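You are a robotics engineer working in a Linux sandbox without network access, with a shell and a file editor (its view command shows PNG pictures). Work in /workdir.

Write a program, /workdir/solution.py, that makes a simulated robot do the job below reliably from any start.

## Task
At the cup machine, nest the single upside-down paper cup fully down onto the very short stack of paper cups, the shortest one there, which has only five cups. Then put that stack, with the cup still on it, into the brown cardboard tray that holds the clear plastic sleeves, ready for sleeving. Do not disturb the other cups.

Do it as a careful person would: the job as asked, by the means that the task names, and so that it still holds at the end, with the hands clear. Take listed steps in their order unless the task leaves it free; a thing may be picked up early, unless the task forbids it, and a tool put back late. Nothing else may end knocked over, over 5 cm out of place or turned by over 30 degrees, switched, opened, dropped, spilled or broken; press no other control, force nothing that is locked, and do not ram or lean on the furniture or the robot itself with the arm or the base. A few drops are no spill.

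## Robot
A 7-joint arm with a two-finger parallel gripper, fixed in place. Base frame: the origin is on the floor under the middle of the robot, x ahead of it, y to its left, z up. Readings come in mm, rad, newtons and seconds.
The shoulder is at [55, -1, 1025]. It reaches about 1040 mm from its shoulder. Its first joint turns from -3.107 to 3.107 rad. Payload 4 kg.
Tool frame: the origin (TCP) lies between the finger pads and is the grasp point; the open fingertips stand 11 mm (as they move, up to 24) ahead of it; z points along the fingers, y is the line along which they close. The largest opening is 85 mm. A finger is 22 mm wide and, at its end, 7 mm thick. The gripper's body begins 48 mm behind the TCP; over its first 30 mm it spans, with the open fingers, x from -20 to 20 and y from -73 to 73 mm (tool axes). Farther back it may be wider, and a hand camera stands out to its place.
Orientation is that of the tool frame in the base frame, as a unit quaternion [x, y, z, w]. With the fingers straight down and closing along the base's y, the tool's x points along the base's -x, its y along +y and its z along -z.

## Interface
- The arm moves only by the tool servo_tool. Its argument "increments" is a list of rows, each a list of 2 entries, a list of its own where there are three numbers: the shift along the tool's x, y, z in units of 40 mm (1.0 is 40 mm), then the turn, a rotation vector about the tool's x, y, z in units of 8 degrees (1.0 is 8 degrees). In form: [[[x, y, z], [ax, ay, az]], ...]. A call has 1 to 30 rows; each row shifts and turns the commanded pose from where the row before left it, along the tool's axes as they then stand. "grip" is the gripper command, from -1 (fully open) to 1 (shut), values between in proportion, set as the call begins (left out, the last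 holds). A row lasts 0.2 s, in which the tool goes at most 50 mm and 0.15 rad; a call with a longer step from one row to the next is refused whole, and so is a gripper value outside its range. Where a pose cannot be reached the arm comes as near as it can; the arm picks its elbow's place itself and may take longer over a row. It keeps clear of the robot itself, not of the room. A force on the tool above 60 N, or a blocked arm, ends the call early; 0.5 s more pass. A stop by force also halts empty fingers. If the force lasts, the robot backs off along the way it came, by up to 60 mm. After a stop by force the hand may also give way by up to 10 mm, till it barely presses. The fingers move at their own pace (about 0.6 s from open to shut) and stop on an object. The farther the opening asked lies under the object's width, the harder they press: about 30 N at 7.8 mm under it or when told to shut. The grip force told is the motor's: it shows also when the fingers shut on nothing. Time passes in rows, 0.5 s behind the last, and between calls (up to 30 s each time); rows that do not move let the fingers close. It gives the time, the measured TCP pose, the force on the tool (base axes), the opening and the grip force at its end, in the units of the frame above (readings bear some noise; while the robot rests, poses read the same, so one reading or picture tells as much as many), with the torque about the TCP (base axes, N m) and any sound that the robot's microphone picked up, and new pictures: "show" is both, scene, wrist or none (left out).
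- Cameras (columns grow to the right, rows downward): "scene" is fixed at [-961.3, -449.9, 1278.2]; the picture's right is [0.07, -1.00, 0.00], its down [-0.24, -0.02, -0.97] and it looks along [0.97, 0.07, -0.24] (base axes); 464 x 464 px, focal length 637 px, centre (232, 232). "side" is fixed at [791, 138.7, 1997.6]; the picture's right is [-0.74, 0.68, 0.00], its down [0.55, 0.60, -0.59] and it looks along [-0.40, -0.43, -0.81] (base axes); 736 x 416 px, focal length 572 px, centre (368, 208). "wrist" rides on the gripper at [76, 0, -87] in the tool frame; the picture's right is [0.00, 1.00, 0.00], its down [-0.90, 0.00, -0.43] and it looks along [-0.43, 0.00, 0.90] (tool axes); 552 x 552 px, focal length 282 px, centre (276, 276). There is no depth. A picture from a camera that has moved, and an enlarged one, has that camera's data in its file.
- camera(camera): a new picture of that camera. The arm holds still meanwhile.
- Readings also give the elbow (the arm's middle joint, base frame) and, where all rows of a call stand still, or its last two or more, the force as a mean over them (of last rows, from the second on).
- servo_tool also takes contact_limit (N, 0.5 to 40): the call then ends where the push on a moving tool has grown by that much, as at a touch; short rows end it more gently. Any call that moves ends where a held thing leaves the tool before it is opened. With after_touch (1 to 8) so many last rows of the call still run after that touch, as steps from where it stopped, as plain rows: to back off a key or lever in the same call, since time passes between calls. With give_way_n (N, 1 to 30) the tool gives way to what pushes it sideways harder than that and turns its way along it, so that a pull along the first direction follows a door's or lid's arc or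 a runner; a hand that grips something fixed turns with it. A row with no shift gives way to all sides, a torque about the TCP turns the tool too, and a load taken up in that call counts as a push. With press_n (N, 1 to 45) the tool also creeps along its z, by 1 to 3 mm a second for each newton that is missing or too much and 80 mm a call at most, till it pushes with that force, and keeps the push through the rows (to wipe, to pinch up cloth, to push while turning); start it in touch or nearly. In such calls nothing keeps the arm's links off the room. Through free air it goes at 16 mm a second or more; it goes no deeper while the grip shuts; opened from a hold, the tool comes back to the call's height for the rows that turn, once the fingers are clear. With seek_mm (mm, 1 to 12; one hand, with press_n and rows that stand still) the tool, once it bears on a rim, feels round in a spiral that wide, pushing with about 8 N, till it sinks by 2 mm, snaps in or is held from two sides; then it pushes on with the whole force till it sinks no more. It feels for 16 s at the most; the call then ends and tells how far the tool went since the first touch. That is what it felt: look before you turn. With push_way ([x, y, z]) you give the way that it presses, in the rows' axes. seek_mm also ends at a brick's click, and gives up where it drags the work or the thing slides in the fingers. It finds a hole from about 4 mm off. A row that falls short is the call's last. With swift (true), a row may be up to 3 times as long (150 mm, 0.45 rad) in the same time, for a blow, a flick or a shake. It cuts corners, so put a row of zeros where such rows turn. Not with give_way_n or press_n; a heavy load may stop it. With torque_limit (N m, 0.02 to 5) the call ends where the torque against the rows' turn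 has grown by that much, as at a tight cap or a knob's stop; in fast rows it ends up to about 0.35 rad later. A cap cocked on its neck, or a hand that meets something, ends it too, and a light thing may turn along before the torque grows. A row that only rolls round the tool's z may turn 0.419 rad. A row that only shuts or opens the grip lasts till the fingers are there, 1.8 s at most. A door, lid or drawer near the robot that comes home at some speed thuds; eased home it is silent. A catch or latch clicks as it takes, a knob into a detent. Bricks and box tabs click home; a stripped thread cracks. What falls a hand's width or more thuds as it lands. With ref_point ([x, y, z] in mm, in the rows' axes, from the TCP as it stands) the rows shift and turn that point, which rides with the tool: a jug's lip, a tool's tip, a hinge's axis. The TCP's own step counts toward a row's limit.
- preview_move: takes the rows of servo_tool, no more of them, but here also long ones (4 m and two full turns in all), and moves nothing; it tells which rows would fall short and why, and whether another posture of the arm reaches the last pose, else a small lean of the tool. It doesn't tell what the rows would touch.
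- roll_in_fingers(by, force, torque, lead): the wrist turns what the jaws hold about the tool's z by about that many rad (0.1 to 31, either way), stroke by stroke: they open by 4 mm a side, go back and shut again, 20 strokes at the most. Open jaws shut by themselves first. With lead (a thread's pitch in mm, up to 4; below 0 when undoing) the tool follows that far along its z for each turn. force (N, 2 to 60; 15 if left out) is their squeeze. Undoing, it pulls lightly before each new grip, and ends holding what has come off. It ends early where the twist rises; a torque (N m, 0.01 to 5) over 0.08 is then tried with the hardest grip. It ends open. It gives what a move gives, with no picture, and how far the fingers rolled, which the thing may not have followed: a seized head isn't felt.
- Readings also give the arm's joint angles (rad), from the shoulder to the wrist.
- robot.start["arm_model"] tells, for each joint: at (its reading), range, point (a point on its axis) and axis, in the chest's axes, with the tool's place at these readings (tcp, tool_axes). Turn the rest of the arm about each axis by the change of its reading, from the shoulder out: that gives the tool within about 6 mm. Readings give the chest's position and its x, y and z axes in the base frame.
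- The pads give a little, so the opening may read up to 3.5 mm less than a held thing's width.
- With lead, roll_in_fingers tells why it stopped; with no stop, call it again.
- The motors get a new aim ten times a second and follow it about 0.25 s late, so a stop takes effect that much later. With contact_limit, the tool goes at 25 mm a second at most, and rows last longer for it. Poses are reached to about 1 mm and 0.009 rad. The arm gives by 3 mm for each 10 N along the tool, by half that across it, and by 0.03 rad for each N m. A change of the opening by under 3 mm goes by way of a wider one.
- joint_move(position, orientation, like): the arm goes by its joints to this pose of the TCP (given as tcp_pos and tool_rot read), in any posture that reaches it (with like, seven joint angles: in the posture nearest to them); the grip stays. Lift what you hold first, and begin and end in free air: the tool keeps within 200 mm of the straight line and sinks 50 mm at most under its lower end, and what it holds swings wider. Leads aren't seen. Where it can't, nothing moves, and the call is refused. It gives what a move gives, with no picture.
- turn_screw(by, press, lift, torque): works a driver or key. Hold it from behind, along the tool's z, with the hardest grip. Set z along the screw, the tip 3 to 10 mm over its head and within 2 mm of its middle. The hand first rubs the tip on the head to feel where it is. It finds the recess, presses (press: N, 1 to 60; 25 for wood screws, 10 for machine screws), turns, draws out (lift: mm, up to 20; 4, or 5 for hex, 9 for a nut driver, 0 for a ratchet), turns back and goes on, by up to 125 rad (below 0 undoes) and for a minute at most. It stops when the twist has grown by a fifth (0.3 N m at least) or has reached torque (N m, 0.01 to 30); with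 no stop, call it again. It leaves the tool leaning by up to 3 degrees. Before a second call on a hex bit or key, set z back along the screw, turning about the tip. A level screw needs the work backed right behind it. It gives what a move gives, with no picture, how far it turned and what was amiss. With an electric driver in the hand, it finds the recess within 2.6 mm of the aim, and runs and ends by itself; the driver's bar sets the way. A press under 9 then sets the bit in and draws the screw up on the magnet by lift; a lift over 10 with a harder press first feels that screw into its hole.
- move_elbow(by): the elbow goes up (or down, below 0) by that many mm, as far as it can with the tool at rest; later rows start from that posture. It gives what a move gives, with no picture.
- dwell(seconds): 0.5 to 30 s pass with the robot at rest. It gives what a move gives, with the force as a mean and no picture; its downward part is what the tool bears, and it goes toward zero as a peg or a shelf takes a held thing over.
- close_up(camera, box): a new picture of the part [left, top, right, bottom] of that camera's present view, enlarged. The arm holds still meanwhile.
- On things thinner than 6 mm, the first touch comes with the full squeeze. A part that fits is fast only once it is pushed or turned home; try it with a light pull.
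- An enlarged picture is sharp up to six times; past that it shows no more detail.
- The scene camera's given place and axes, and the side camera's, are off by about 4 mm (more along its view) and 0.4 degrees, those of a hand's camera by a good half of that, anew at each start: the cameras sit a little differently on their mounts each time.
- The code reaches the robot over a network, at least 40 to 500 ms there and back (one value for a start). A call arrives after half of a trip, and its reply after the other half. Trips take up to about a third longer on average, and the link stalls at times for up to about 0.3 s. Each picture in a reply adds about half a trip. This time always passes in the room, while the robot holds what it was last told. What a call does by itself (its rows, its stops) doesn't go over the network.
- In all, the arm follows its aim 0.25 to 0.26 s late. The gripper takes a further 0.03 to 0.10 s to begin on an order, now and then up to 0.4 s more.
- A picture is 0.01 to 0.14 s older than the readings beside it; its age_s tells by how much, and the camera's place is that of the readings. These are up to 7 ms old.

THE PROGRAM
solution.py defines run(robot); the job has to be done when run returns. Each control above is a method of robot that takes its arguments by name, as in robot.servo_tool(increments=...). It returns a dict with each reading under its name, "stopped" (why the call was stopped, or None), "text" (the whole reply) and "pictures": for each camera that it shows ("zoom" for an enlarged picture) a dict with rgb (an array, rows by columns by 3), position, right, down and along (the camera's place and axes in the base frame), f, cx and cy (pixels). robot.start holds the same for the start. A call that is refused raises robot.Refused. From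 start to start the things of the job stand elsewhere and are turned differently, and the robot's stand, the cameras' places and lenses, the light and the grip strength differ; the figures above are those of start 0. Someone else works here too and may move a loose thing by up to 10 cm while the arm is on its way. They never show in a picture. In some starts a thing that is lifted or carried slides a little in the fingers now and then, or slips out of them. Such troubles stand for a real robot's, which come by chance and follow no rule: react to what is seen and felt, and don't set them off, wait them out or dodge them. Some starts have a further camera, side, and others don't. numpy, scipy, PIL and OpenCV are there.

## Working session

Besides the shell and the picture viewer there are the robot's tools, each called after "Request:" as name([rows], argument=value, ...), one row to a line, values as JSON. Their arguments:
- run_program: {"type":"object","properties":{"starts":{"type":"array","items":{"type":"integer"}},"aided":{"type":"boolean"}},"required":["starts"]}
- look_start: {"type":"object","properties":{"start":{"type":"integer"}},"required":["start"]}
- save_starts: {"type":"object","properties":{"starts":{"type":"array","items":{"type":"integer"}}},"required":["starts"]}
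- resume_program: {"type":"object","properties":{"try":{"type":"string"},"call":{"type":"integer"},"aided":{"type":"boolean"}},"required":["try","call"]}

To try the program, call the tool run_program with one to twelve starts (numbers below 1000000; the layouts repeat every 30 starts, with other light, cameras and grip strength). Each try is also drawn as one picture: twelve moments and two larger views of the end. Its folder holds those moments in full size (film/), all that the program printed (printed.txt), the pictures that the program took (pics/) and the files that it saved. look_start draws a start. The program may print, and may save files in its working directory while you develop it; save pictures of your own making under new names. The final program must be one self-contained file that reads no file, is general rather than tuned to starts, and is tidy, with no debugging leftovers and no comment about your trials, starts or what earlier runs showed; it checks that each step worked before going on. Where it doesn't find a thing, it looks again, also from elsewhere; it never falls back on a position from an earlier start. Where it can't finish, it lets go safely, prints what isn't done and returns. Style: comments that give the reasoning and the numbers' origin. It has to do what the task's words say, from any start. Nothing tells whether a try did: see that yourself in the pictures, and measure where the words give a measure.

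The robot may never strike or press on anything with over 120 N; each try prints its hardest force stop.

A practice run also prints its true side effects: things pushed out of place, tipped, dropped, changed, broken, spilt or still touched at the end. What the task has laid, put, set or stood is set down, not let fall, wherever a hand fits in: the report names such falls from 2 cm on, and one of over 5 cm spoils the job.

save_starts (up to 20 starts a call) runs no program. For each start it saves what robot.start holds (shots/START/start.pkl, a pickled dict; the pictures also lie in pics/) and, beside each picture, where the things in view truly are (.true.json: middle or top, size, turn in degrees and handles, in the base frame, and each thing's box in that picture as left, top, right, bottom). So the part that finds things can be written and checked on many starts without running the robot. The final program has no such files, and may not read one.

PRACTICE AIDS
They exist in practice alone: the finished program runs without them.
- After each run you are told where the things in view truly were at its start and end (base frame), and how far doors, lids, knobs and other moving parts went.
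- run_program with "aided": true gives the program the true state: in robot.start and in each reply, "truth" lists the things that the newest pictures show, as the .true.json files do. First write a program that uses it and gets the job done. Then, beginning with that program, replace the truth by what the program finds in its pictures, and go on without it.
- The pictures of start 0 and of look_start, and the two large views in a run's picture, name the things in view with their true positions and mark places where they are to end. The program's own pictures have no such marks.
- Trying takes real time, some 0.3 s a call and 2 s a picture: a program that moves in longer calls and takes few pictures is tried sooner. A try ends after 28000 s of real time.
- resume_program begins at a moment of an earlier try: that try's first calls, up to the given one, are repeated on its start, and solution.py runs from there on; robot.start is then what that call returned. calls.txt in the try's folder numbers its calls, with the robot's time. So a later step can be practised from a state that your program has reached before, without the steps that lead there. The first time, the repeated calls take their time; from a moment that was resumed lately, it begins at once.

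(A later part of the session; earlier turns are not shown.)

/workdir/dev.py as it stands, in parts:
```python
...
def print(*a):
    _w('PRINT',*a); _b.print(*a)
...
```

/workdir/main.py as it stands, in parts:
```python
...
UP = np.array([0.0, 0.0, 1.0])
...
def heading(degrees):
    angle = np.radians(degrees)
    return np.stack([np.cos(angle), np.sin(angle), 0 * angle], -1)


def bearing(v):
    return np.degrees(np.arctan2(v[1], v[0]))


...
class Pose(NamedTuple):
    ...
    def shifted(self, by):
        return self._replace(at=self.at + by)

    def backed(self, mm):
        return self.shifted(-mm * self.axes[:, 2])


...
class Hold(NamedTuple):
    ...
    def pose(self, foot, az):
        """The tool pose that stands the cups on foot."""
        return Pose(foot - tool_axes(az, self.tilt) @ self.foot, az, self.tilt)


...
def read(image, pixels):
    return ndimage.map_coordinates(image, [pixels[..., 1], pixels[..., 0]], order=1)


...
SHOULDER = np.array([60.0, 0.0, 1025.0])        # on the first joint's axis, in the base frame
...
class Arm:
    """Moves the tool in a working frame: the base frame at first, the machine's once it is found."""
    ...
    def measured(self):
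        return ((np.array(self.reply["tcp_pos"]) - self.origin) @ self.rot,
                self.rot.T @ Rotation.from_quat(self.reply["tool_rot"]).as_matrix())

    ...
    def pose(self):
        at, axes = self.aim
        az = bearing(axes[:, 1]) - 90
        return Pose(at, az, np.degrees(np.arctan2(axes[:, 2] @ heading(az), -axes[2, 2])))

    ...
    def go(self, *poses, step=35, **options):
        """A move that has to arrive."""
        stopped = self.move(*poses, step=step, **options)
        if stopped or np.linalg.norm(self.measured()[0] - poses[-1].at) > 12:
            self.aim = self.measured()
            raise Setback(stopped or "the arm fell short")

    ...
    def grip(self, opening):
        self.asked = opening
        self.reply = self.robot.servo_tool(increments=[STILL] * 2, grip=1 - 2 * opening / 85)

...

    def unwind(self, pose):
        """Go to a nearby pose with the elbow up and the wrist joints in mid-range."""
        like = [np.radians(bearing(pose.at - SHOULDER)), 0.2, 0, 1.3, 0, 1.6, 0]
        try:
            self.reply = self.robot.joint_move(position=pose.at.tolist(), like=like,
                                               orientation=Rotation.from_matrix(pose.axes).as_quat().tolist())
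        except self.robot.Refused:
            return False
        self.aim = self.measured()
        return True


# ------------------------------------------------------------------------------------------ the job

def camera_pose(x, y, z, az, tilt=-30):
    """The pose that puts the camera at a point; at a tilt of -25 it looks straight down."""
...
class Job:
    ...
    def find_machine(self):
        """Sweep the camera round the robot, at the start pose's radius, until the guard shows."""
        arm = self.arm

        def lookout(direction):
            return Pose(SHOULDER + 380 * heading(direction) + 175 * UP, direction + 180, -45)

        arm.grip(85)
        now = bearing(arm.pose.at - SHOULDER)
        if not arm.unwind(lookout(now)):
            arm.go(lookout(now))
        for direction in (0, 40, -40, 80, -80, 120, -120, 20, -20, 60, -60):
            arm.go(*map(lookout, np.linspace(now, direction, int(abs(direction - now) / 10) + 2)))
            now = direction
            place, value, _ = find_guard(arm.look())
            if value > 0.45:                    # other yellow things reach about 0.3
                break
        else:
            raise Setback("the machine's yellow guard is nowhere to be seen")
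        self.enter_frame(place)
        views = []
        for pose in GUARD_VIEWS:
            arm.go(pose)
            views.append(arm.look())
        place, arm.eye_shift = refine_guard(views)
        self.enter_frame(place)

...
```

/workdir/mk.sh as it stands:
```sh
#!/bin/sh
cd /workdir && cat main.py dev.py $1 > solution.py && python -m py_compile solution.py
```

View /workdir/pics/a.png

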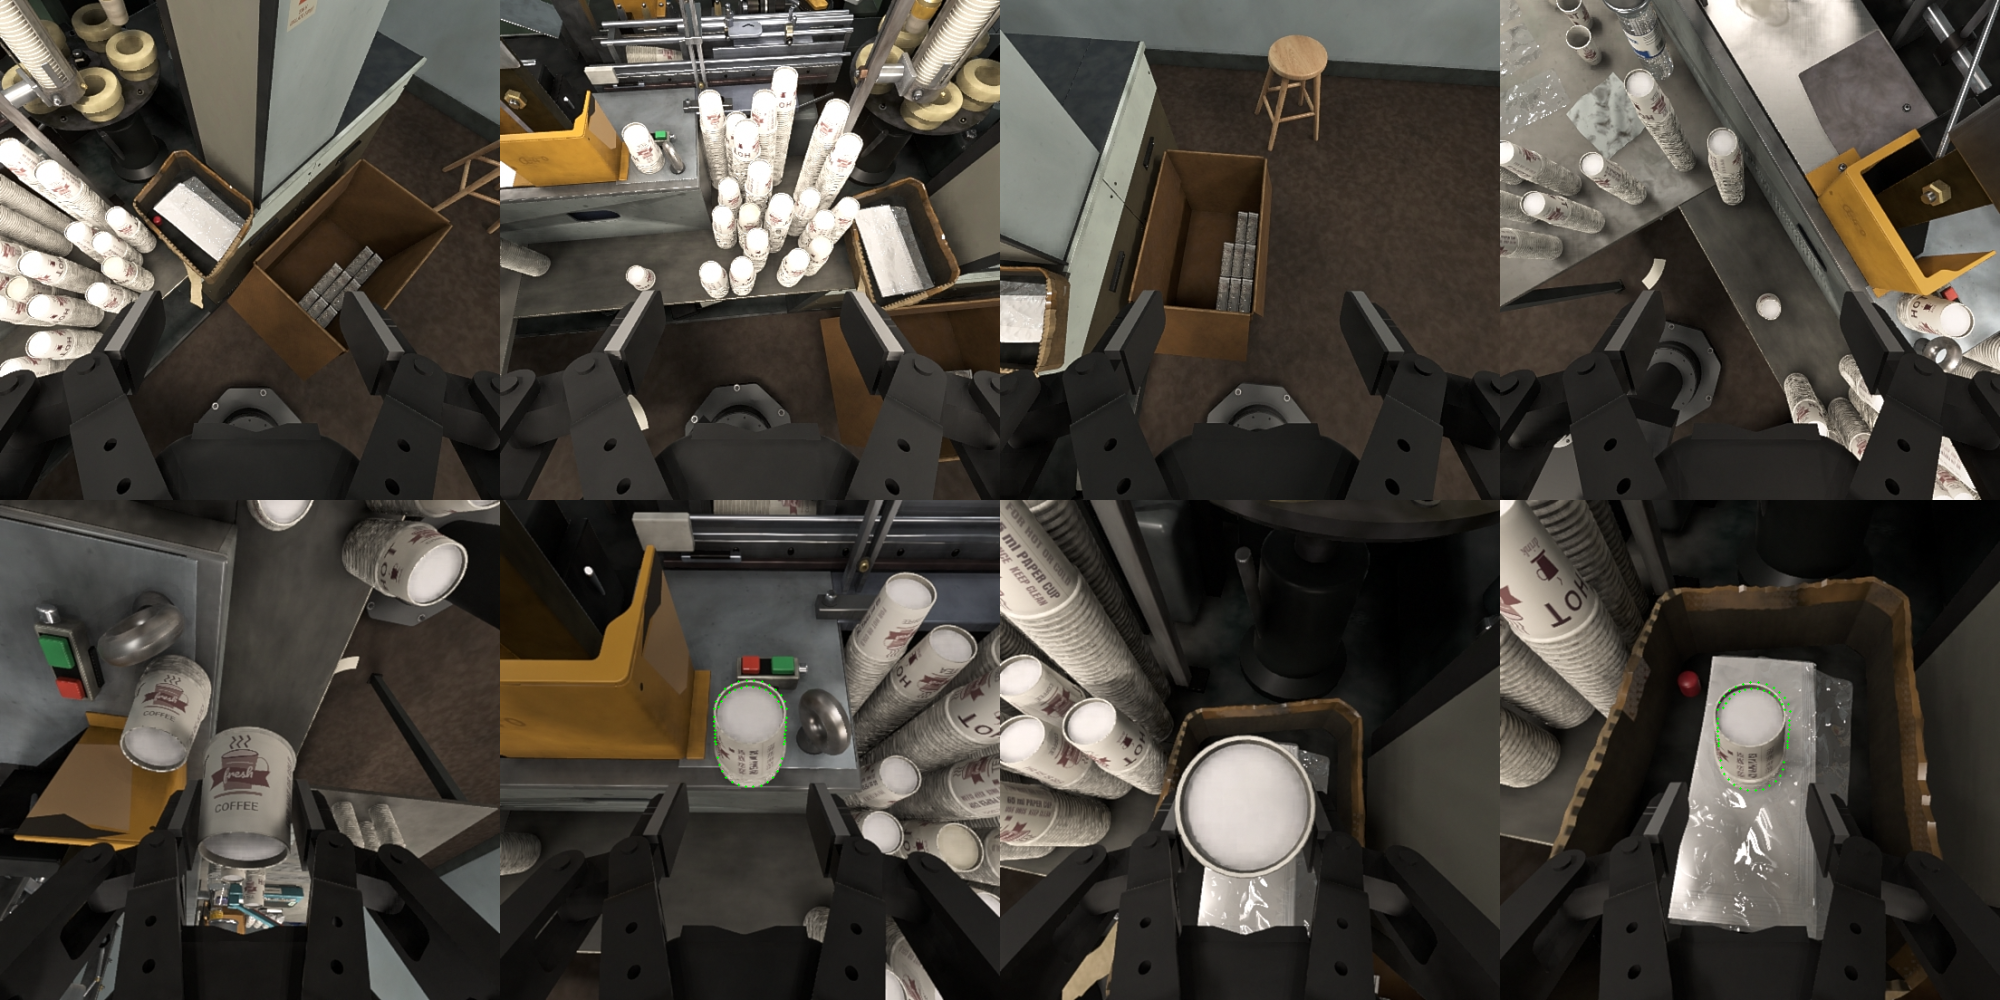

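```bash
cd /workdir && cat > exp.py <<'E'

def run(robot):
    a=Arm(robot); a.grip(85)
    p=Pose(np.array([440.,0,1200]),180,-45)
    now=bearing(a.pose.at-SHOULDER)
    a.go(*[Pose(SHOULDER+380*heading(d)+175*UP,d+180,-45) for d in np.linspace(now,0,8)])
    a.go(Pose(np.array([400.,0,1100]),90,20))
    g=a.pose
    r=robot.preview_move(increments=[[((np.array([20.,0,0])@g.axes)/40).tolist(),[0,0,0]]]*25)
    _b.print({k:v for k,v in r.items() if k not in('pictures','truth')})
    _b.print([round(float(np.linalg.norm(g.shifted([20*i,0,0]).backed(309.5).at-SHOULDER))) for i in range(12,22)])
    def e(n): _b.print(n,(a.measured()[0]-a.aim[0]).round(1),end='; ')
    for d in ([30,0,0],[0,0,-40],[0,30,0],[-30,-30,40]):
        a.go(a.pose.shifted(d),step=20); e('mv')
        for i in range(2): a.go(a.pose); e('0')
        a.go(a.pose.shifted([1,0,0])); e('1')
        a.go(a.pose.shifted([0,1,0])); e('1')
        a.go(a.pose.shifted([0,0,-5]),step=1); e('slow')
        _b.print()
E
./mk.sh exp.py
```

```text
(no output)
```

Request:
run_program(starts=[2], aided=true)

```text
start 2: the program crashed; ended at 4 s after 3 calls; force stops 0; side effects: none; picture: runs/010_start2/film.png
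truly, at the start (base frame, mm): paper cup stack middle [675.0, 71.0, 970.0], turned -160.0 degrees; cardboard tray middle [524.0, -392.0, 784.0], turned -90.0 degrees; top cup middle [476.0, -18.0, 872.0], turned 106.0 degrees; top cup middle [478.0, -72.0, 876.0], turned -60.0 degrees; top cup middle [528.0, -103.0, 880.0], turned -90.0 degrees; top cup middle [571.0, -146.0, 918.0], turned -35.0 degrees; paper cup stack middle [477.0, -16.0, 821.0], turned 106.0 degrees; top cup middle [627.0, -114.0, 939.0], turned 60.0 degrees; paper cup stack middle [479.0, -70.0, 823.0], turned -60.0 degrees; top cup middle [579.0, -94.0, 880.0], turned 180.0 degrees; top cup middle [676.0, -96.0, 977.0], turned -123.0 degrees; top cup middle [491.0, -174.0, 859.0], turned 179.0 degrees; paper cup stack middle [529.0, -102.0, 825.0], turned -90.0 degrees; paper cup stack middle [572.0, -147.0, 865.0], turned -35.0 degrees; paper cup stack middle [627.0, -115.0, 886.0], turned 60.0 degrees; paper cup stack middle [676.0, -96.0, 924.0], turned -123.0 degrees
truly, at the end (base frame, mm): paper cup stack middle [675.0, 71.0, 970.0], turned -160.0 degrees; cardboard tray middle [524.0, -392.0, 784.0], turned -90.0 degrees; top cup middle [476.0, -18.0, 872.0], turned 106.0 degrees; top cup middle [478.0, -72.0, 876.0], turned -60.0 degrees; top cup middle [528.0, -103.0, 880.0], turned -90.0 degrees; top cup middle [571.0, -146.0, 918.0], turned -35.0 degrees; top cup middle [627.0, -114.0, 939.0], turned 60.0 degrees; paper cup stack middle [477.0, -16.0, 821.0], turned 106.0 degrees; top cup middle [579.0, -94.0, 880.0], turned 180.0 degrees; top cup middle [676.0, -96.0, 977.0], turned -123.0 degrees; paper cup stack middle [479.0, -70.0, 823.0], turned -60.0 degrees; top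 cup middle [491.0, -174.0, 859.0], turned 179.0 degrees; paper cup stack middle [529.0, -102.0, 825.0], turned -90.0 degrees; paper cup stack middle [572.0, -147.0, 865.0], turned -35.0 degrees; paper cup stack middle [627.0, -115.0, 886.0], turned 60.0 degrees; paper cup stack middle [676.0, -96.0, 924.0], turned -123.0 degrees
Traceback (most recent call last):
  File "solution.py", line 958, in run
    a.go(*[Pose(SHOULDER+380*heading(d)+175*UP,d+180,-45) for d in np.linspace(now,0,8)])
    ~~~~^^^^^^^^^^^^^^^^^^^^^^^^^^^^^^^^^^^^^^^^^^^^^^^^^^^^^^^^^^^^^^^^^^^^^^^^^^^^^^^^^
  File "solution.py", line 551, in go
    raise Setback(stopped or "the arm fell short")
<run_path>.Setback: the arm fell short
```

```bash
cd /workdir && python - <<'E'
s=open('main.py').read()
a=s.index("    def unwind(self, pose):"); b=s.index("# ------------------------------------------------------------------------------------------ the job")
s=s[:a]+'''    def unwind(self, pose):
        """From the start, go to a nearby pose with the elbow up and the wrist joints in mid-range."""
        roll = np.degrees(self.reply["joint angles"][6])
        self.reply = self.robot.servo_tool(increments=[[[0, 0, 0], [0, 0, roll / 10 / 8]]] * 10)
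        like = [np.radians(bearing(pose.at - SHOULDER)), 0.2, 0, 1.3, 0, 1.6, 0]
        try:
            self.reply = self.robot.joint_move(position=pose.at.tolist(), like=like,
                                               orientation=Rotation.from_matrix(pose.axes).as_quat().tolist())
        except self.robot.Refused:
            pass                        # the servo gets there too, only with the elbow where it is
        self.aim = self.measured()
        self.go(pose)


'''+s[b:]
s=s.replace('''        if not arm.unwind(lookout(now)):
            arm.go(lookout(now))
''','''        arm.unwind(lookout(now))
''')
open('main.py','w').write(s)
e=open('exp.py').read()
e=e.replace("    a.go(*[Pose(SH","    a.unwind(Pose(SHOULDER+380*heading(now)+175*UP,now+180,-45)); _b.print(a.reply['joint angles'])\n    a.go(*[Pose(SH")
open('exp.py','w').write(e)
E
./mk.sh exp.py
```

```text
(no output)
```

Request:
run_program(starts=[2], aided=true)

```text
start 2: the program ran to its end; ended at 36 s after 31 calls; force stops 0; side effects: none; picture: runs/011_start2/film.png
truly, at the start (base frame, mm): paper cup stack middle [675.0, 71.0, 970.0], turned -160.0 degrees; cardboard tray middle [524.0, -392.0, 784.0], turned -90.0 degrees; top cup middle [476.0, -18.0, 872.0], turned 106.0 degrees; top cup middle [478.0, -72.0, 876.0], turned -60.0 degrees; top cup middle [528.0, -103.0, 880.0], turned -90.0 degrees; top cup middle [571.0, -146.0, 918.0], turned -35.0 degrees; paper cup stack middle [477.0, -16.0, 821.0], turned 106.0 degrees; top cup middle [627.0, -114.0, 939.0], turned 60.0 degrees; paper cup stack middle [479.0, -70.0, 823.0], turned -60.0 degrees; top cup middle [579.0, -94.0, 880.0], turned 180.0 degrees; top cup middle [676.0, -96.0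, 977.0], turned -123.0 degrees; top cup middle [491.0, -174.0, 859.0], turned 179.0 degrees; paper cup stack middle [529.0, -102.0, 825.0], turned -90.0 degrees; paper cup stack middle [572.0, -147.0, 865.0], turned -35.0 degrees; paper cup stack middle [627.0, -115.0, 886.0], turned 60.0 degrees; paper cup stack middle [676.0, -96.0, 924.0], turned -123.0 degrees
truly, at the end (base frame, mm): paper cup stack middle [675.0, 71.0, 970.0], turned -160.0 degrees; cardboard tray middle [524.0, -392.0, 784.0], turned -90.0 degrees; top cup middle [476.0, -18.0, 872.0], turned 106.0 degrees; top cup middle [478.0, -72.0, 876.0], turned -60.0 degrees; top cup middle [528.0, -103.0, 880.0], turned -90.0 degrees; paper cup stack middle [477.0, -16.0, 821.0], turned 106.0 degrees; paper cup stack middle [479.0, -70.0, 823.0], turned -60.0 degrees; top cup middle [571.0, -146.0, 918.0], turned -35.0 degrees; top cup middle [579.0, -94.0, 880.0], turned 180.0 degrees; top cup middle [627.0, -114.0, 939.0], turned 60.0 degrees; top cup middle [491.0, -174.0, 859.0], turned 179.0 degrees; paper cup stack middle [529.0, -102.0, 825.0], turned -90.0 degrees; top cup middle [676.0, -96.0, 977.0], turned -123.0 degrees; paper cup stack middle [572.0, -147.0, 865.0], turned -35.0 degrees; paper cup stack middle [627.0, -115.0, 886.0], turned 60.0 degrees; paper cup stack middle [580.0, -94.0, 825.0], turned 180.0 degrees
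truly, parts that move: deck start button slides from 0 (shut) to 3 (open) mm: -0 at the start, -0 to -0 on the way, -0 at the end; deck stop button slides from 0 (shut) to 3 (open) mm: -0 at the start, -0 to -0 on the way, -0 at the end
[-1.902, 0.532, -2.51, 1.925, 0.819, 1.04, -0.766]
{'stopped': None, 'text': 'would fall short: row 13, 14, 15, 16, 17, 18, 19, 20, 21, 22, 23, 24, 25 (row 13: joint 1, 6 at its end (1 is at the shoulder); short by 15.0 mm and 0.0 rad; no clear posture reaches the last pose from here)', 'would fall short': 'row 13, 14, 15, 16, 17, 18, 19, 20, 21, 22, 23, 24, 25 (row 13: joint 1, 6 at its end (1 is at the shoulder); short by 15.0 mm and 0.0 rad; no clear posture reaches the last pose from here)'}
[694, 711, 728, 745, 762, 779, 797, 815, 832, 850]
mv [ 0.4 -0.2  1.2]; 0 [0.3 0.1 1. ]; 0 [0.3 0.1 1.1]; 1 [ 0.1  0.9 -0.1]; 1 [1.  0.  0.2]; slow [-0.3  0.7 -0.1]; 
mv [-0.9  0.7 -0.7]; 0 [-1.1  0.7 -0.5]; 0 [-1.   0.8 -0.5]; 1 [-0.2  0.5 -1.4]; 1 [-1.2  0.2 -1.5]; slow [ 0.3  0.3 -0.6]; 
mv [ 0.   0.2 -0.5]; 0 [ 0.   0.  -0.6]; 0 [ 0.   0.  -0.6]; 1 [-0.2  0.8 -0.6]; 1 [-0.3 -0.3 -0.6]; slow [-0.1  0.5  0.6]; 
mv [-0.3 -0.8  1.2]; 0 [-0.2 -0.5  0.8]; 0 [-0.3 -0.5  0.8]; 1 [-0.5 -0.1  0.8]; 1 [-0.4  0.6  0.7]; slow [-0.2 -0.3  1.1];
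```

```bash
cd /workdir && ls && wc -l main.py dev.py && sed -n 1,420p main.py
```

```text
__pycache__
aided1.py
clear.py
dev.py
dump.py
dump2.py
dv.py
exp.py
lib0.py
lib1.py
logs.py
main.py
mk.sh
pics
runs
shots
solution.py
start0
t_dims.py
t_guard.py
t_tops.py
tools.py
vis.py
  887 main.py
   66 dev.py
  953 total
"""Nest the single paper cup onto the shortest stack, then stand that stack in the cardboard tray.

The hand camera first finds the machine by its yellow guard.  From then on everything is in the
machine's frame, in mm and degrees: the origin lies on the floor under the front right corner of
the deck, x runs into the machine, y to the left and z up.  Only the machine's fixed shape and the
shapes of a cup and of the tray are known beforehand (all measured in hand-camera pictures); where
the cups and the tray are is looked up, and looked up again just before the hand closes in.
"""
import itertools
from typing import NamedTuple

import cv2
import numpy as np
from scipy import ndimage
from scipy.spatial.transform import Rotation

UP = np.array([0.0, 0.0, 1.0])


class Setback(Exception):
    """A step did not work out; the job goes on from a fresh look at the machine."""


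# ---------------------------------------------------------------------------------------- geometry

def unit(v):
    return v / np.maximum(np.linalg.norm(v, axis=-1, keepdims=True), 1e-9)


def grid(*axes):
    """Every combination of the given values, one per row."""
    return np.stack(np.meshgrid(*axes, indexing="ij"), -1).reshape(-1, len(axes)).astype(float)


def span(reach, step):
    return np.arange(-(reach // step), reach // step + 1) * step


def heading(degrees):
    angle = np.radians(degrees)
    return np.stack([np.cos(angle), np.sin(angle), 0 * angle], -1)


def bearing(v):
    return np.degrees(np.arctan2(v[1], v[0]))


def turn_z(degrees):
    return Rotation.from_euler("z", degrees, degrees=True).as_matrix()


def placed(points, places):
    """The points of a shape, once for each of the places (x, y, turn about z)."""
    c, s = np.cos(np.radians(places[:, 2:3])), np.sin(np.radians(places[:, 2:3]))
    x, y, z = np.transpose(points)
    return np.stack([places[:, :1] + c * x - s * y, places[:, 1:2] + s * x + c * y, 0 * c + z], -1)


def best_of(score, tries):
    values = np.concatenate([score(part) for part in np.array_split(tries, len(tries) // 4000 + 1)])
    return tries[values.argmax()], values.max()


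def climb(score, start, steps, halvings=2):
    """Walk uphill from start on ever finer grids; gives the summit and its score."""
    offsets = np.array(list(itertools.product((0, -1, 1), repeat=len(start))))
    for level in range(halvings + 1):
        for _ in range(10):
            previous = start
            start, value = best_of(score, start + offsets * steps / 2 ** level)
            if np.array_equal(start, previous):
                break
    return start, value


def tool_axes(az, tilt):
    """The tool's axes as columns.  The fingers close level, across the compass direction az, and
    lean toward az by tilt; the camera sits on the side away from az."""
    lean = Rotation.from_euler("y", -tilt, degrees=True).as_matrix()
    return turn_z(az) @ lean @ np.diag([-1.0, 1.0, -1.0])


class Pose(NamedTuple):
    at: np.ndarray
    az: float
    tilt: float

    @property
    def axes(self):
        return tool_axes(self.az, self.tilt)

    def shifted(self, by):
        return self._replace(at=self.at + by)

    def backed(self, mm):
        return self.shifted(-mm * self.axes[:, 2])


# ------------------------------------------------------------------------------------ what is where

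LEDGE, DECK, SLEEVES = 750.0, 935.0, 761.0      # heights of the surfaces that cups stand on
CUP, STACK, NESTED = 50.0, 70.8, 75.0           # heights of one cup, of the stack, of both nested
RIM_RADIUS, BASE_RADIUS = 25.2, 18.9            # a cup's open end and its closed end
WALL_TAPER = 0.102                              # radius gained per mm from the closed end
DISC_RADIUS, DISC_DEPTH = 17.4, 3.8             # the white disc sunk into the closed end
TRAY_TOP = 815.0


# Obstacles are upright prisms: (x, y, turn, half length, half width, rounding, top).
def block(x0, x1, y0, y1, top):
    return (x0 + x1) / 2, (y0 + y1) / 2, 0, (x1 - x0) / 2, (y1 - y0) / 2, 0, top


def bar(a, b, radius, top):
    run = np.subtract(b, a)[:2]
    return a[0] + run[0] / 2, a[1] + run[1] / 2, bearing(run), np.hypot(*run) / 2, 0, radius, top


MACHINE = [
    block(-169, 400, -512, 900, LEDGE),
    block(0, 400, 0, 900, DECK),
    block(21, 108, 135, 280, 1040),             # yellow guard
    block(21, 105, 119, 315, 938),              # its foot plate
    block(53, 400, 173, 258, 1400),             # the lever that rises out of it
    block(83, 105, 36, 94, 959),                # start and stop buttons
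    bar((23, 23), (54, 40), 7, 975),            # lifting eye, at its widest
    bar((30, 27), (47, 37), 7, 991),            # lifting eye, its crown
    block(190, 400, -270, 173, 1100),           # rails at the back
    block(30, 400, -520, -300, 1400),           # feeder behind the tray
    block(-177, 400, -900, -512, 1500),         # cabinet on the right
]

# Between the lifting eye and the guard, at the deck's front, both fingers fit beside the stack.
DECK_FRONT = np.array([26.0, 85.0, DECK])


class Cups(NamedTuple):
    """A cup or a stack: the middle of its open end, the way to its closed end, and its length."""
    foot: np.ndarray
    axis: np.ndarray
    height: float

    @property
    def standing(self):
        return self.axis[2] > 0.9

    @property
    def obstacle(self):
        top = self.foot + self.height * self.axis
        return bar(self.foot, top, RIM_RADIUS, top[2] if self.standing else self.foot[2] + RIM_RADIUS)


class Hold(NamedTuple):
    """How cups sit in the hand: their foot in the tool's frame, the tool's tilt at which they are
    upright, their length, and their width between the pads."""
    foot: np.ndarray
    tilt: float
    height: float
    width: float

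    @property
    def axis(self):
        return tool_axes(0, self.tilt).T @ UP

    def pose(self, foot, az):
        """The tool pose that stands the cups on foot."""
        return Pose(foot - tool_axes(az, self.tilt) @ self.foot, az, self.tilt)


def hold_at(tilt, up, ahead, height, width):
    """The hold with the TCP `up` above the foot and the cups' axis `ahead` of it toward az."""
    return Hold(tool_axes(0, tilt).T @ (ahead, 0, -up), tilt, height, width)


# The pads reach 21 mm past the TCP and are 22 mm wide.  The cup is held by its upper two thirds,
# so that the fingers stay above the buttons and beside the eye when it goes onto the stack.
CUP_HOLDS = [hold_at(20, 38, 0, CUP, 45.5), hold_at(-40, 38, -5, CUP, 45.5)]
# Only the lowest 20 mm of the nested stack are the stack's own rims.  From the front at 45 degrees
# the pads reach down to 5 mm above the foot, which leaves room for the stack to slide in them; from
# above, the palm meets the top cup when they are 10 mm above it, so that is the second choice.
STACK_HOLDS = [hold_at(-45, 28, -7, NESTED, 50), hold_at(20, 33, 0, NESTED, 50)]
OPEN = 60.0                                     # 5 mm of play on each side of the rims


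def filled(x, y, z, step):
    return grid(*(np.linspace(a, b, int(np.ceil((b - a) / step)) + 1) for a, b in (x, y, z)))


def hand_points(opening):
    """Points that fill the hand, in the tool's frame, from its data and from pictures of it."""
    half = opening / 2
    finger = np.vstack([filled((-11, 11), (half, half + 7), (-17, 21), 8),
                        filled((-13.5, 13.5), (half, half + 14), (-27, -4), 9),
                        filled((-19, 19), (half - 5, half + 32), (-44, -24), 10)])
    return np.vstack([finger, finger * (1, -1, 1),
                      filled((-20, 20), (-70, 70), (-100, -48), 18),        # palm and linkage
                      filled((-55, 40), (-20, 20), (-125, -85), 20),        # connector box
                      filled((65, 100), (-14, 14), (-122, -87), 18),        # camera
                      filled((-38, 38), (-38, 38), (-300, -100), 38)])      # wrist


def load_points(hold):
    """The hand's points together with those of the cups that it holds."""
    around = RIM_RADIUS * heading(np.arange(0, 360, 30)) @ tool_axes(0, hold.tilt)
    rings = [hold.foot + up * hold.axis + around for up in (0, hold.height - CUP / 2)]
    return np.vstack([hand_points(hold.width), *rings])


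def gaps(points, poses, obstacles):
    """For each obstacle, how near the points come to it in any of the poses."""
    x, y, turn, half_length, half_width, rounding, top = np.transpose(obstacles)
    nearest = np.full(len(obstacles), np.inf)
    for pose in poses:
        p = points @ pose.axes.T + pose.at
        local = ((p[:, :1] - x) + 1j * (p[:, 1:2] - y)) * np.exp(-1j * np.radians(turn))
        flat = np.hypot(np.maximum(abs(local.real) - half_length, 0),
                        np.maximum(abs(local.imag) - half_width, 0)) - rounding
        distance = np.hypot(np.maximum(flat, 0), np.maximum(p[:, 2:] - top, 0))
        nearest = np.minimum(nearest, distance.min(0))
    return nearest


# ------------------------------------------------------------------------------------------- seeing

class View:
    """A hand-camera picture with its camera, in the arm's working frame."""

    def __init__(self, picture, arm):
        self.rgb = np.asarray(picture["rgb"], np.float32)
        self.tcp, self.tool = arm.measured()
        self.eye = (np.array(picture["position"]) - arm.origin) @ arm.rot + self.tool @ arm.eye_shift
        self.axes = np.array([picture[name] for name in ("right", "down", "along")]) @ arm.rot
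        self.f = picture["f"]
        self.centre = np.array([picture["cx"], picture["cy"]]) - 0.5
        # The weakest channel tells white paper from yellow and brown; its logarithm makes
        # contrasts independent of the light.
        self.white = np.log(self.rgb.min(2) + 20)
        self.warm = np.maximum(self.rgb[..., 0] - self.rgb[..., 2], 0)

    def project(self, points):
        p = (points - self.eye) @ self.axes.T
        return self.centre + self.f * p[..., :2] / np.maximum(p[..., 2:], 1e-3)

    def on_plane(self, pixel, z):
        ray = np.append((pixel - self.centre) / self.f, 1) @ self.axes
        return self.eye + ray * (z - self.eye[2]) / ray[2]


def blurred(image, sigma):
    return cv2.GaussianBlur(image, (0, 0), sigma)


def read(image, pixels):
    return ndimage.map_coordinates(image, [pixels[..., 1], pixels[..., 0]], order=1)


def step_score(view, image, edges, gap):
    """A function that tells, for places (x, y, turn) of a shape, by how much the image rises across
    the shape's edges.  An edge is (start, end, the way to its high side); gap is in mm."""
    points = np.vstack([np.linspace(a, b, 12) for a, b, _ in edges])
    across = np.repeat([(*way, 0) for _, _, way in edges], 12, 0) * gap
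    image = blurred(image, 0.35 * gap)

    def score(places, shift=0):
        high, low = (read(image, view.project(placed(points + side, places) - shift))
                     for side in (across, -across))
        return (high - low).mean(1)
    return score


# The guard's outline about the middle of its U-shaped top; the high side is the yellow one.
GUARD_MIDDLE = np.array([45.0, 207.0, 0.0])
GUARD_EDGES = [
    ((-10.5, -55, 1040), (-10.5, 0, 1040), (-1, 0)),        # back of the front wall
    ((-10.5, 2, 1040), (-10.5, 57, 1040), (-1, 0)),
    ((-24, -67, DECK), (-24, 68, DECK), (1, 0)),            # its foot
    ((-9, 72.5, 1040), (55, 72.5, 1040), (0, -1)),          # left wall
    ((-5, 61.5, 1040), (55, 61.5, 1040), (0, 1)),
    ((-21, -72, 1040), (15, -72, 1040), (0, 1)),            # right wall
    ((-7, -58.5, 1040), (7, -58.5, 1040), (0, -1)),
]


def yellow_patches(view):
    """For each large patch of the guard's colour: its middle pixel, and the picture's yellowness
    scaled so that this patch reads about 1."""
    hue, saturation, value = cv2.split(cv2.cvtColor(blurred(view.rgb, 0.8), cv2.COLOR_RGB2HSV))
    paint = (hue > 26) & (hue < 54) & (saturation > 0.55) & (value > 50)    # the paint's hue is 36
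    count, labels, stats, middles = cv2.connectedComponentsWithStats(paint.astype(np.uint8))
    for i in range(1, count):
        if stats[i, cv2.CC_STAT_AREA] > 800:
            yield middles[i], np.minimum(view.warm / np.percentile(view.warm[labels == i], 60), 1)


def find_guard(view):
    """The best place (x, y, turn) for the guard, its score, and the yellowness it was found in."""
    best = None, 0, None
    for middle, yellow in yellow_patches(view):
        score = step_score(view, yellow, GUARD_EDGES, 5)
        x, y, _ = view.on_plane(middle, 1000)
        facing = bearing((x, y) - view.eye[:2])
        place, _ = best_of(score, grid(x + span(48, 6), y + span(48, 6), facing + span(84, 6)))
        place, value = climb(score, place, (3, 3, 3))
        if value > best[1]:
            best = place, value, yellow
    return best


def refine_guard(views):
    """The guard's place together with the error of the camera's place on the hand.  That error, a
    few mm, turns with the hand, so views taken with the hand turned differently tell it apart."""
    finds = [find_guard(view) for view in views]
    if min(value for _, value, _ in finds) < 0.45:
        raise Setback("the yellow guard is not where it seemed to be")
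    fit = np.append(np.mean([place for place, _, _ in finds], 0), (0, 0, 0))
    for gap in (4, 2):
        scores = [step_score(view, yellow, GUARD_EDGES, gap) for view, (_, _, yellow) in zip(views, finds)]
        fit, _ = climb(lambda fits: sum(score(fits[:, :3], (fits[:, 3:] @ view.tool.T)[:, None])
                                        for view, score in zip(views, scores)),
                       fit, np.array([1, 1, 0.3, 1, 1, 1]) * gap / 4)
    return fit[:3], fit[3:]


# The tray about the middle of its pile of sleeves: the inside of its brown rim, and the pale pile.
TRAY_RIM = [
    ((-123, 77, TRAY_TOP), (102, 75, TRAY_TOP), (0, 1)),
    ((107, 71, TRAY_TOP), (145, -68, TRAY_TOP), (0.96, 0.26)),
    ((132, -92, TRAY_TOP), (-68, -98, TRAY_TOP), (0, -1)),
    ((-91, -87, TRAY_TOP), (-127, 76, TRAY_TOP), (-0.98, -0.21)),
]
TRAY_PILE = [
    ((-95, 42, SLEEVES), (95, 58, SLEEVES), (0.08, -1)),
    ((104, 50, SLEEVES), (111, -30, SLEEVES), (-1, -0.08)),
]


def find_tray(view, around, reach):
    """The tray's place (x, y, turn) within reach of around, and its score."""
    rim = step_score(view, np.minimum(view.warm / 40, 1), TRAY_RIM, 5)
    pile = step_score(view, view.white, TRAY_PILE, 6)

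    def score(places):
        return rim(places) + 0.2 * pile(places)
    place, _ = best_of(score, around + grid(span(reach, 6), span(reach, 6), span(28, 4)))
    return climb(score, place, (3, 3, 2))


def tray_walls(place):
    ends = placed([end for a, b, way in TRAY_RIM for end in (a, b)], place[None])[0]
    return [bar(a, b, 3, TRAY_TOP + 2) for a, b in zip(ends, np.roll(ends, -1, 0))]


def find_tops(views):
    """The closed ends (x, y, z) of all standing cups and stacks.  Each view is laid onto level
    planes 5 mm apart; at the right height a smooth bright disc shows at one spot in all of them."""
    xs, ys, zs = np.arange(-200, 200, 2), np.arange(-520, 460, 2), np.arange(785, 1045, 5)
    dx, dy = np.mgrid[-24:25:2, -24:25:2]
    ring = np.exp(-0.5 * ((np.hypot(dx, dy) - BASE_RADIUS) / 1.2) ** 2)
    ring /= ring.sum() * BASE_RADIUS
    inside = np.hypot(dx, dy) < 12
    whites = [blurred(view.white, 0.8) for view in views]
    corners = grid((0, len(xs) - 1), (0, len(ys) - 1)).astype(np.float32)
    votes = []
    for z in zs:
        each = []
        for view, white in zip(views, whites):
            pixels = view.project(grid(xs[[0, -1]], ys[[0, -1]], [z])).astype(np.float32)
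            warp = cv2.getPerspectiveTransform(pixels, corners[:, ::-1].copy())
            gx, gy = np.gradient(cv2.warpPerspective(white, warp, (len(ys), len(xs))))
            steep = np.sqrt(gx * gx + gy * gy)
            scale = 1 / (steep + 0.05)
            each.append(-cv2.filter2D(gx * scale, -1, ring * dx) - cv2.filter2D(gy * scale, -1, ring * dy)
                        - cv2.filter2D(steep * scale, -1, inside / inside.sum()))
        # Two views agree by chance now and then, three hardly ever; the others may be blocked.
        votes.append(np.sort(each, 0)[-3:-1].mean(0))
    best, level = np.max(votes, 0), np.argmax(votes, 0)
    tops = []
    while best.max() > 0.22:
        i, j = np.unravel_index(best.argmax(), best.shape)
        tops.append(np.array([xs[i], ys[j], zs[level[i, j]]], float))
        best[np.hypot(xs[:, None] - xs[i], ys - ys[j]) < 2 * BASE_RADIUS] = 0
    return tops


def outline(feet, axes, height, eye):
    """The edges that cups show to the eye, each as points, the outward and the lengthwise direction
    there, whether it is in sight, and whether its inner side is sure to be the brighter one."""
    feet, axes = feet[:, None], axes[:, None]
    level = ((eye - feet) * axes).sum(-1, keepdims=True)
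    near = unit(eye - feet - level * axes)
    side = np.cross(axes, near)
    distance = np.maximum(((eye - feet) * near).sum(-1, keepdims=True), 1)
    graze = np.arccos(np.clip((BASE_RADIUS + WALL_TAPER * (height - level)) / distance, -1, 1))

    def arc(radius, up, middle, half):
        angle = middle + half * np.linspace(-1, 1, 14)[:, None]
        out = np.cos(angle) * near + np.sin(angle) * side
        return feet + up * axes + radius * out, out, np.cross(axes, out)

    def flank(angle):
        out = np.cos(angle) * near + np.sin(angle) * side
        down = np.linspace(3, CUP - 8, 8)[:, None]
        points = feet + (height - down) * axes + (BASE_RADIUS + WALL_TAPER * down) * out
        return points, out, WALL_TAPER * out - axes

    from_above = level > height
    return [(*arc(BASE_RADIUS, height, np.pi * from_above, 1.5), True, True),
            (*arc(DISC_RADIUS, height - DISC_DEPTH, np.pi, 1.3), from_above, True),
            (*arc(RIM_RADIUS, 0.6, np.pi * (level < 0), 1.5), True, False),
            (*flank(graze), graze < 2.6, False),
            (*flank(-graze), graze < 2.6, False)]


def outline_score(view, blur):
    """A function that tells, from 0 to 1, how well outlines of cups lie on edges in the picture."""
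    down, right = np.gradient(blurred(view.white, blur))
    slope = (right + 1j * down) * blur

    def score(feet, axes, height):
        total = count = 0
```

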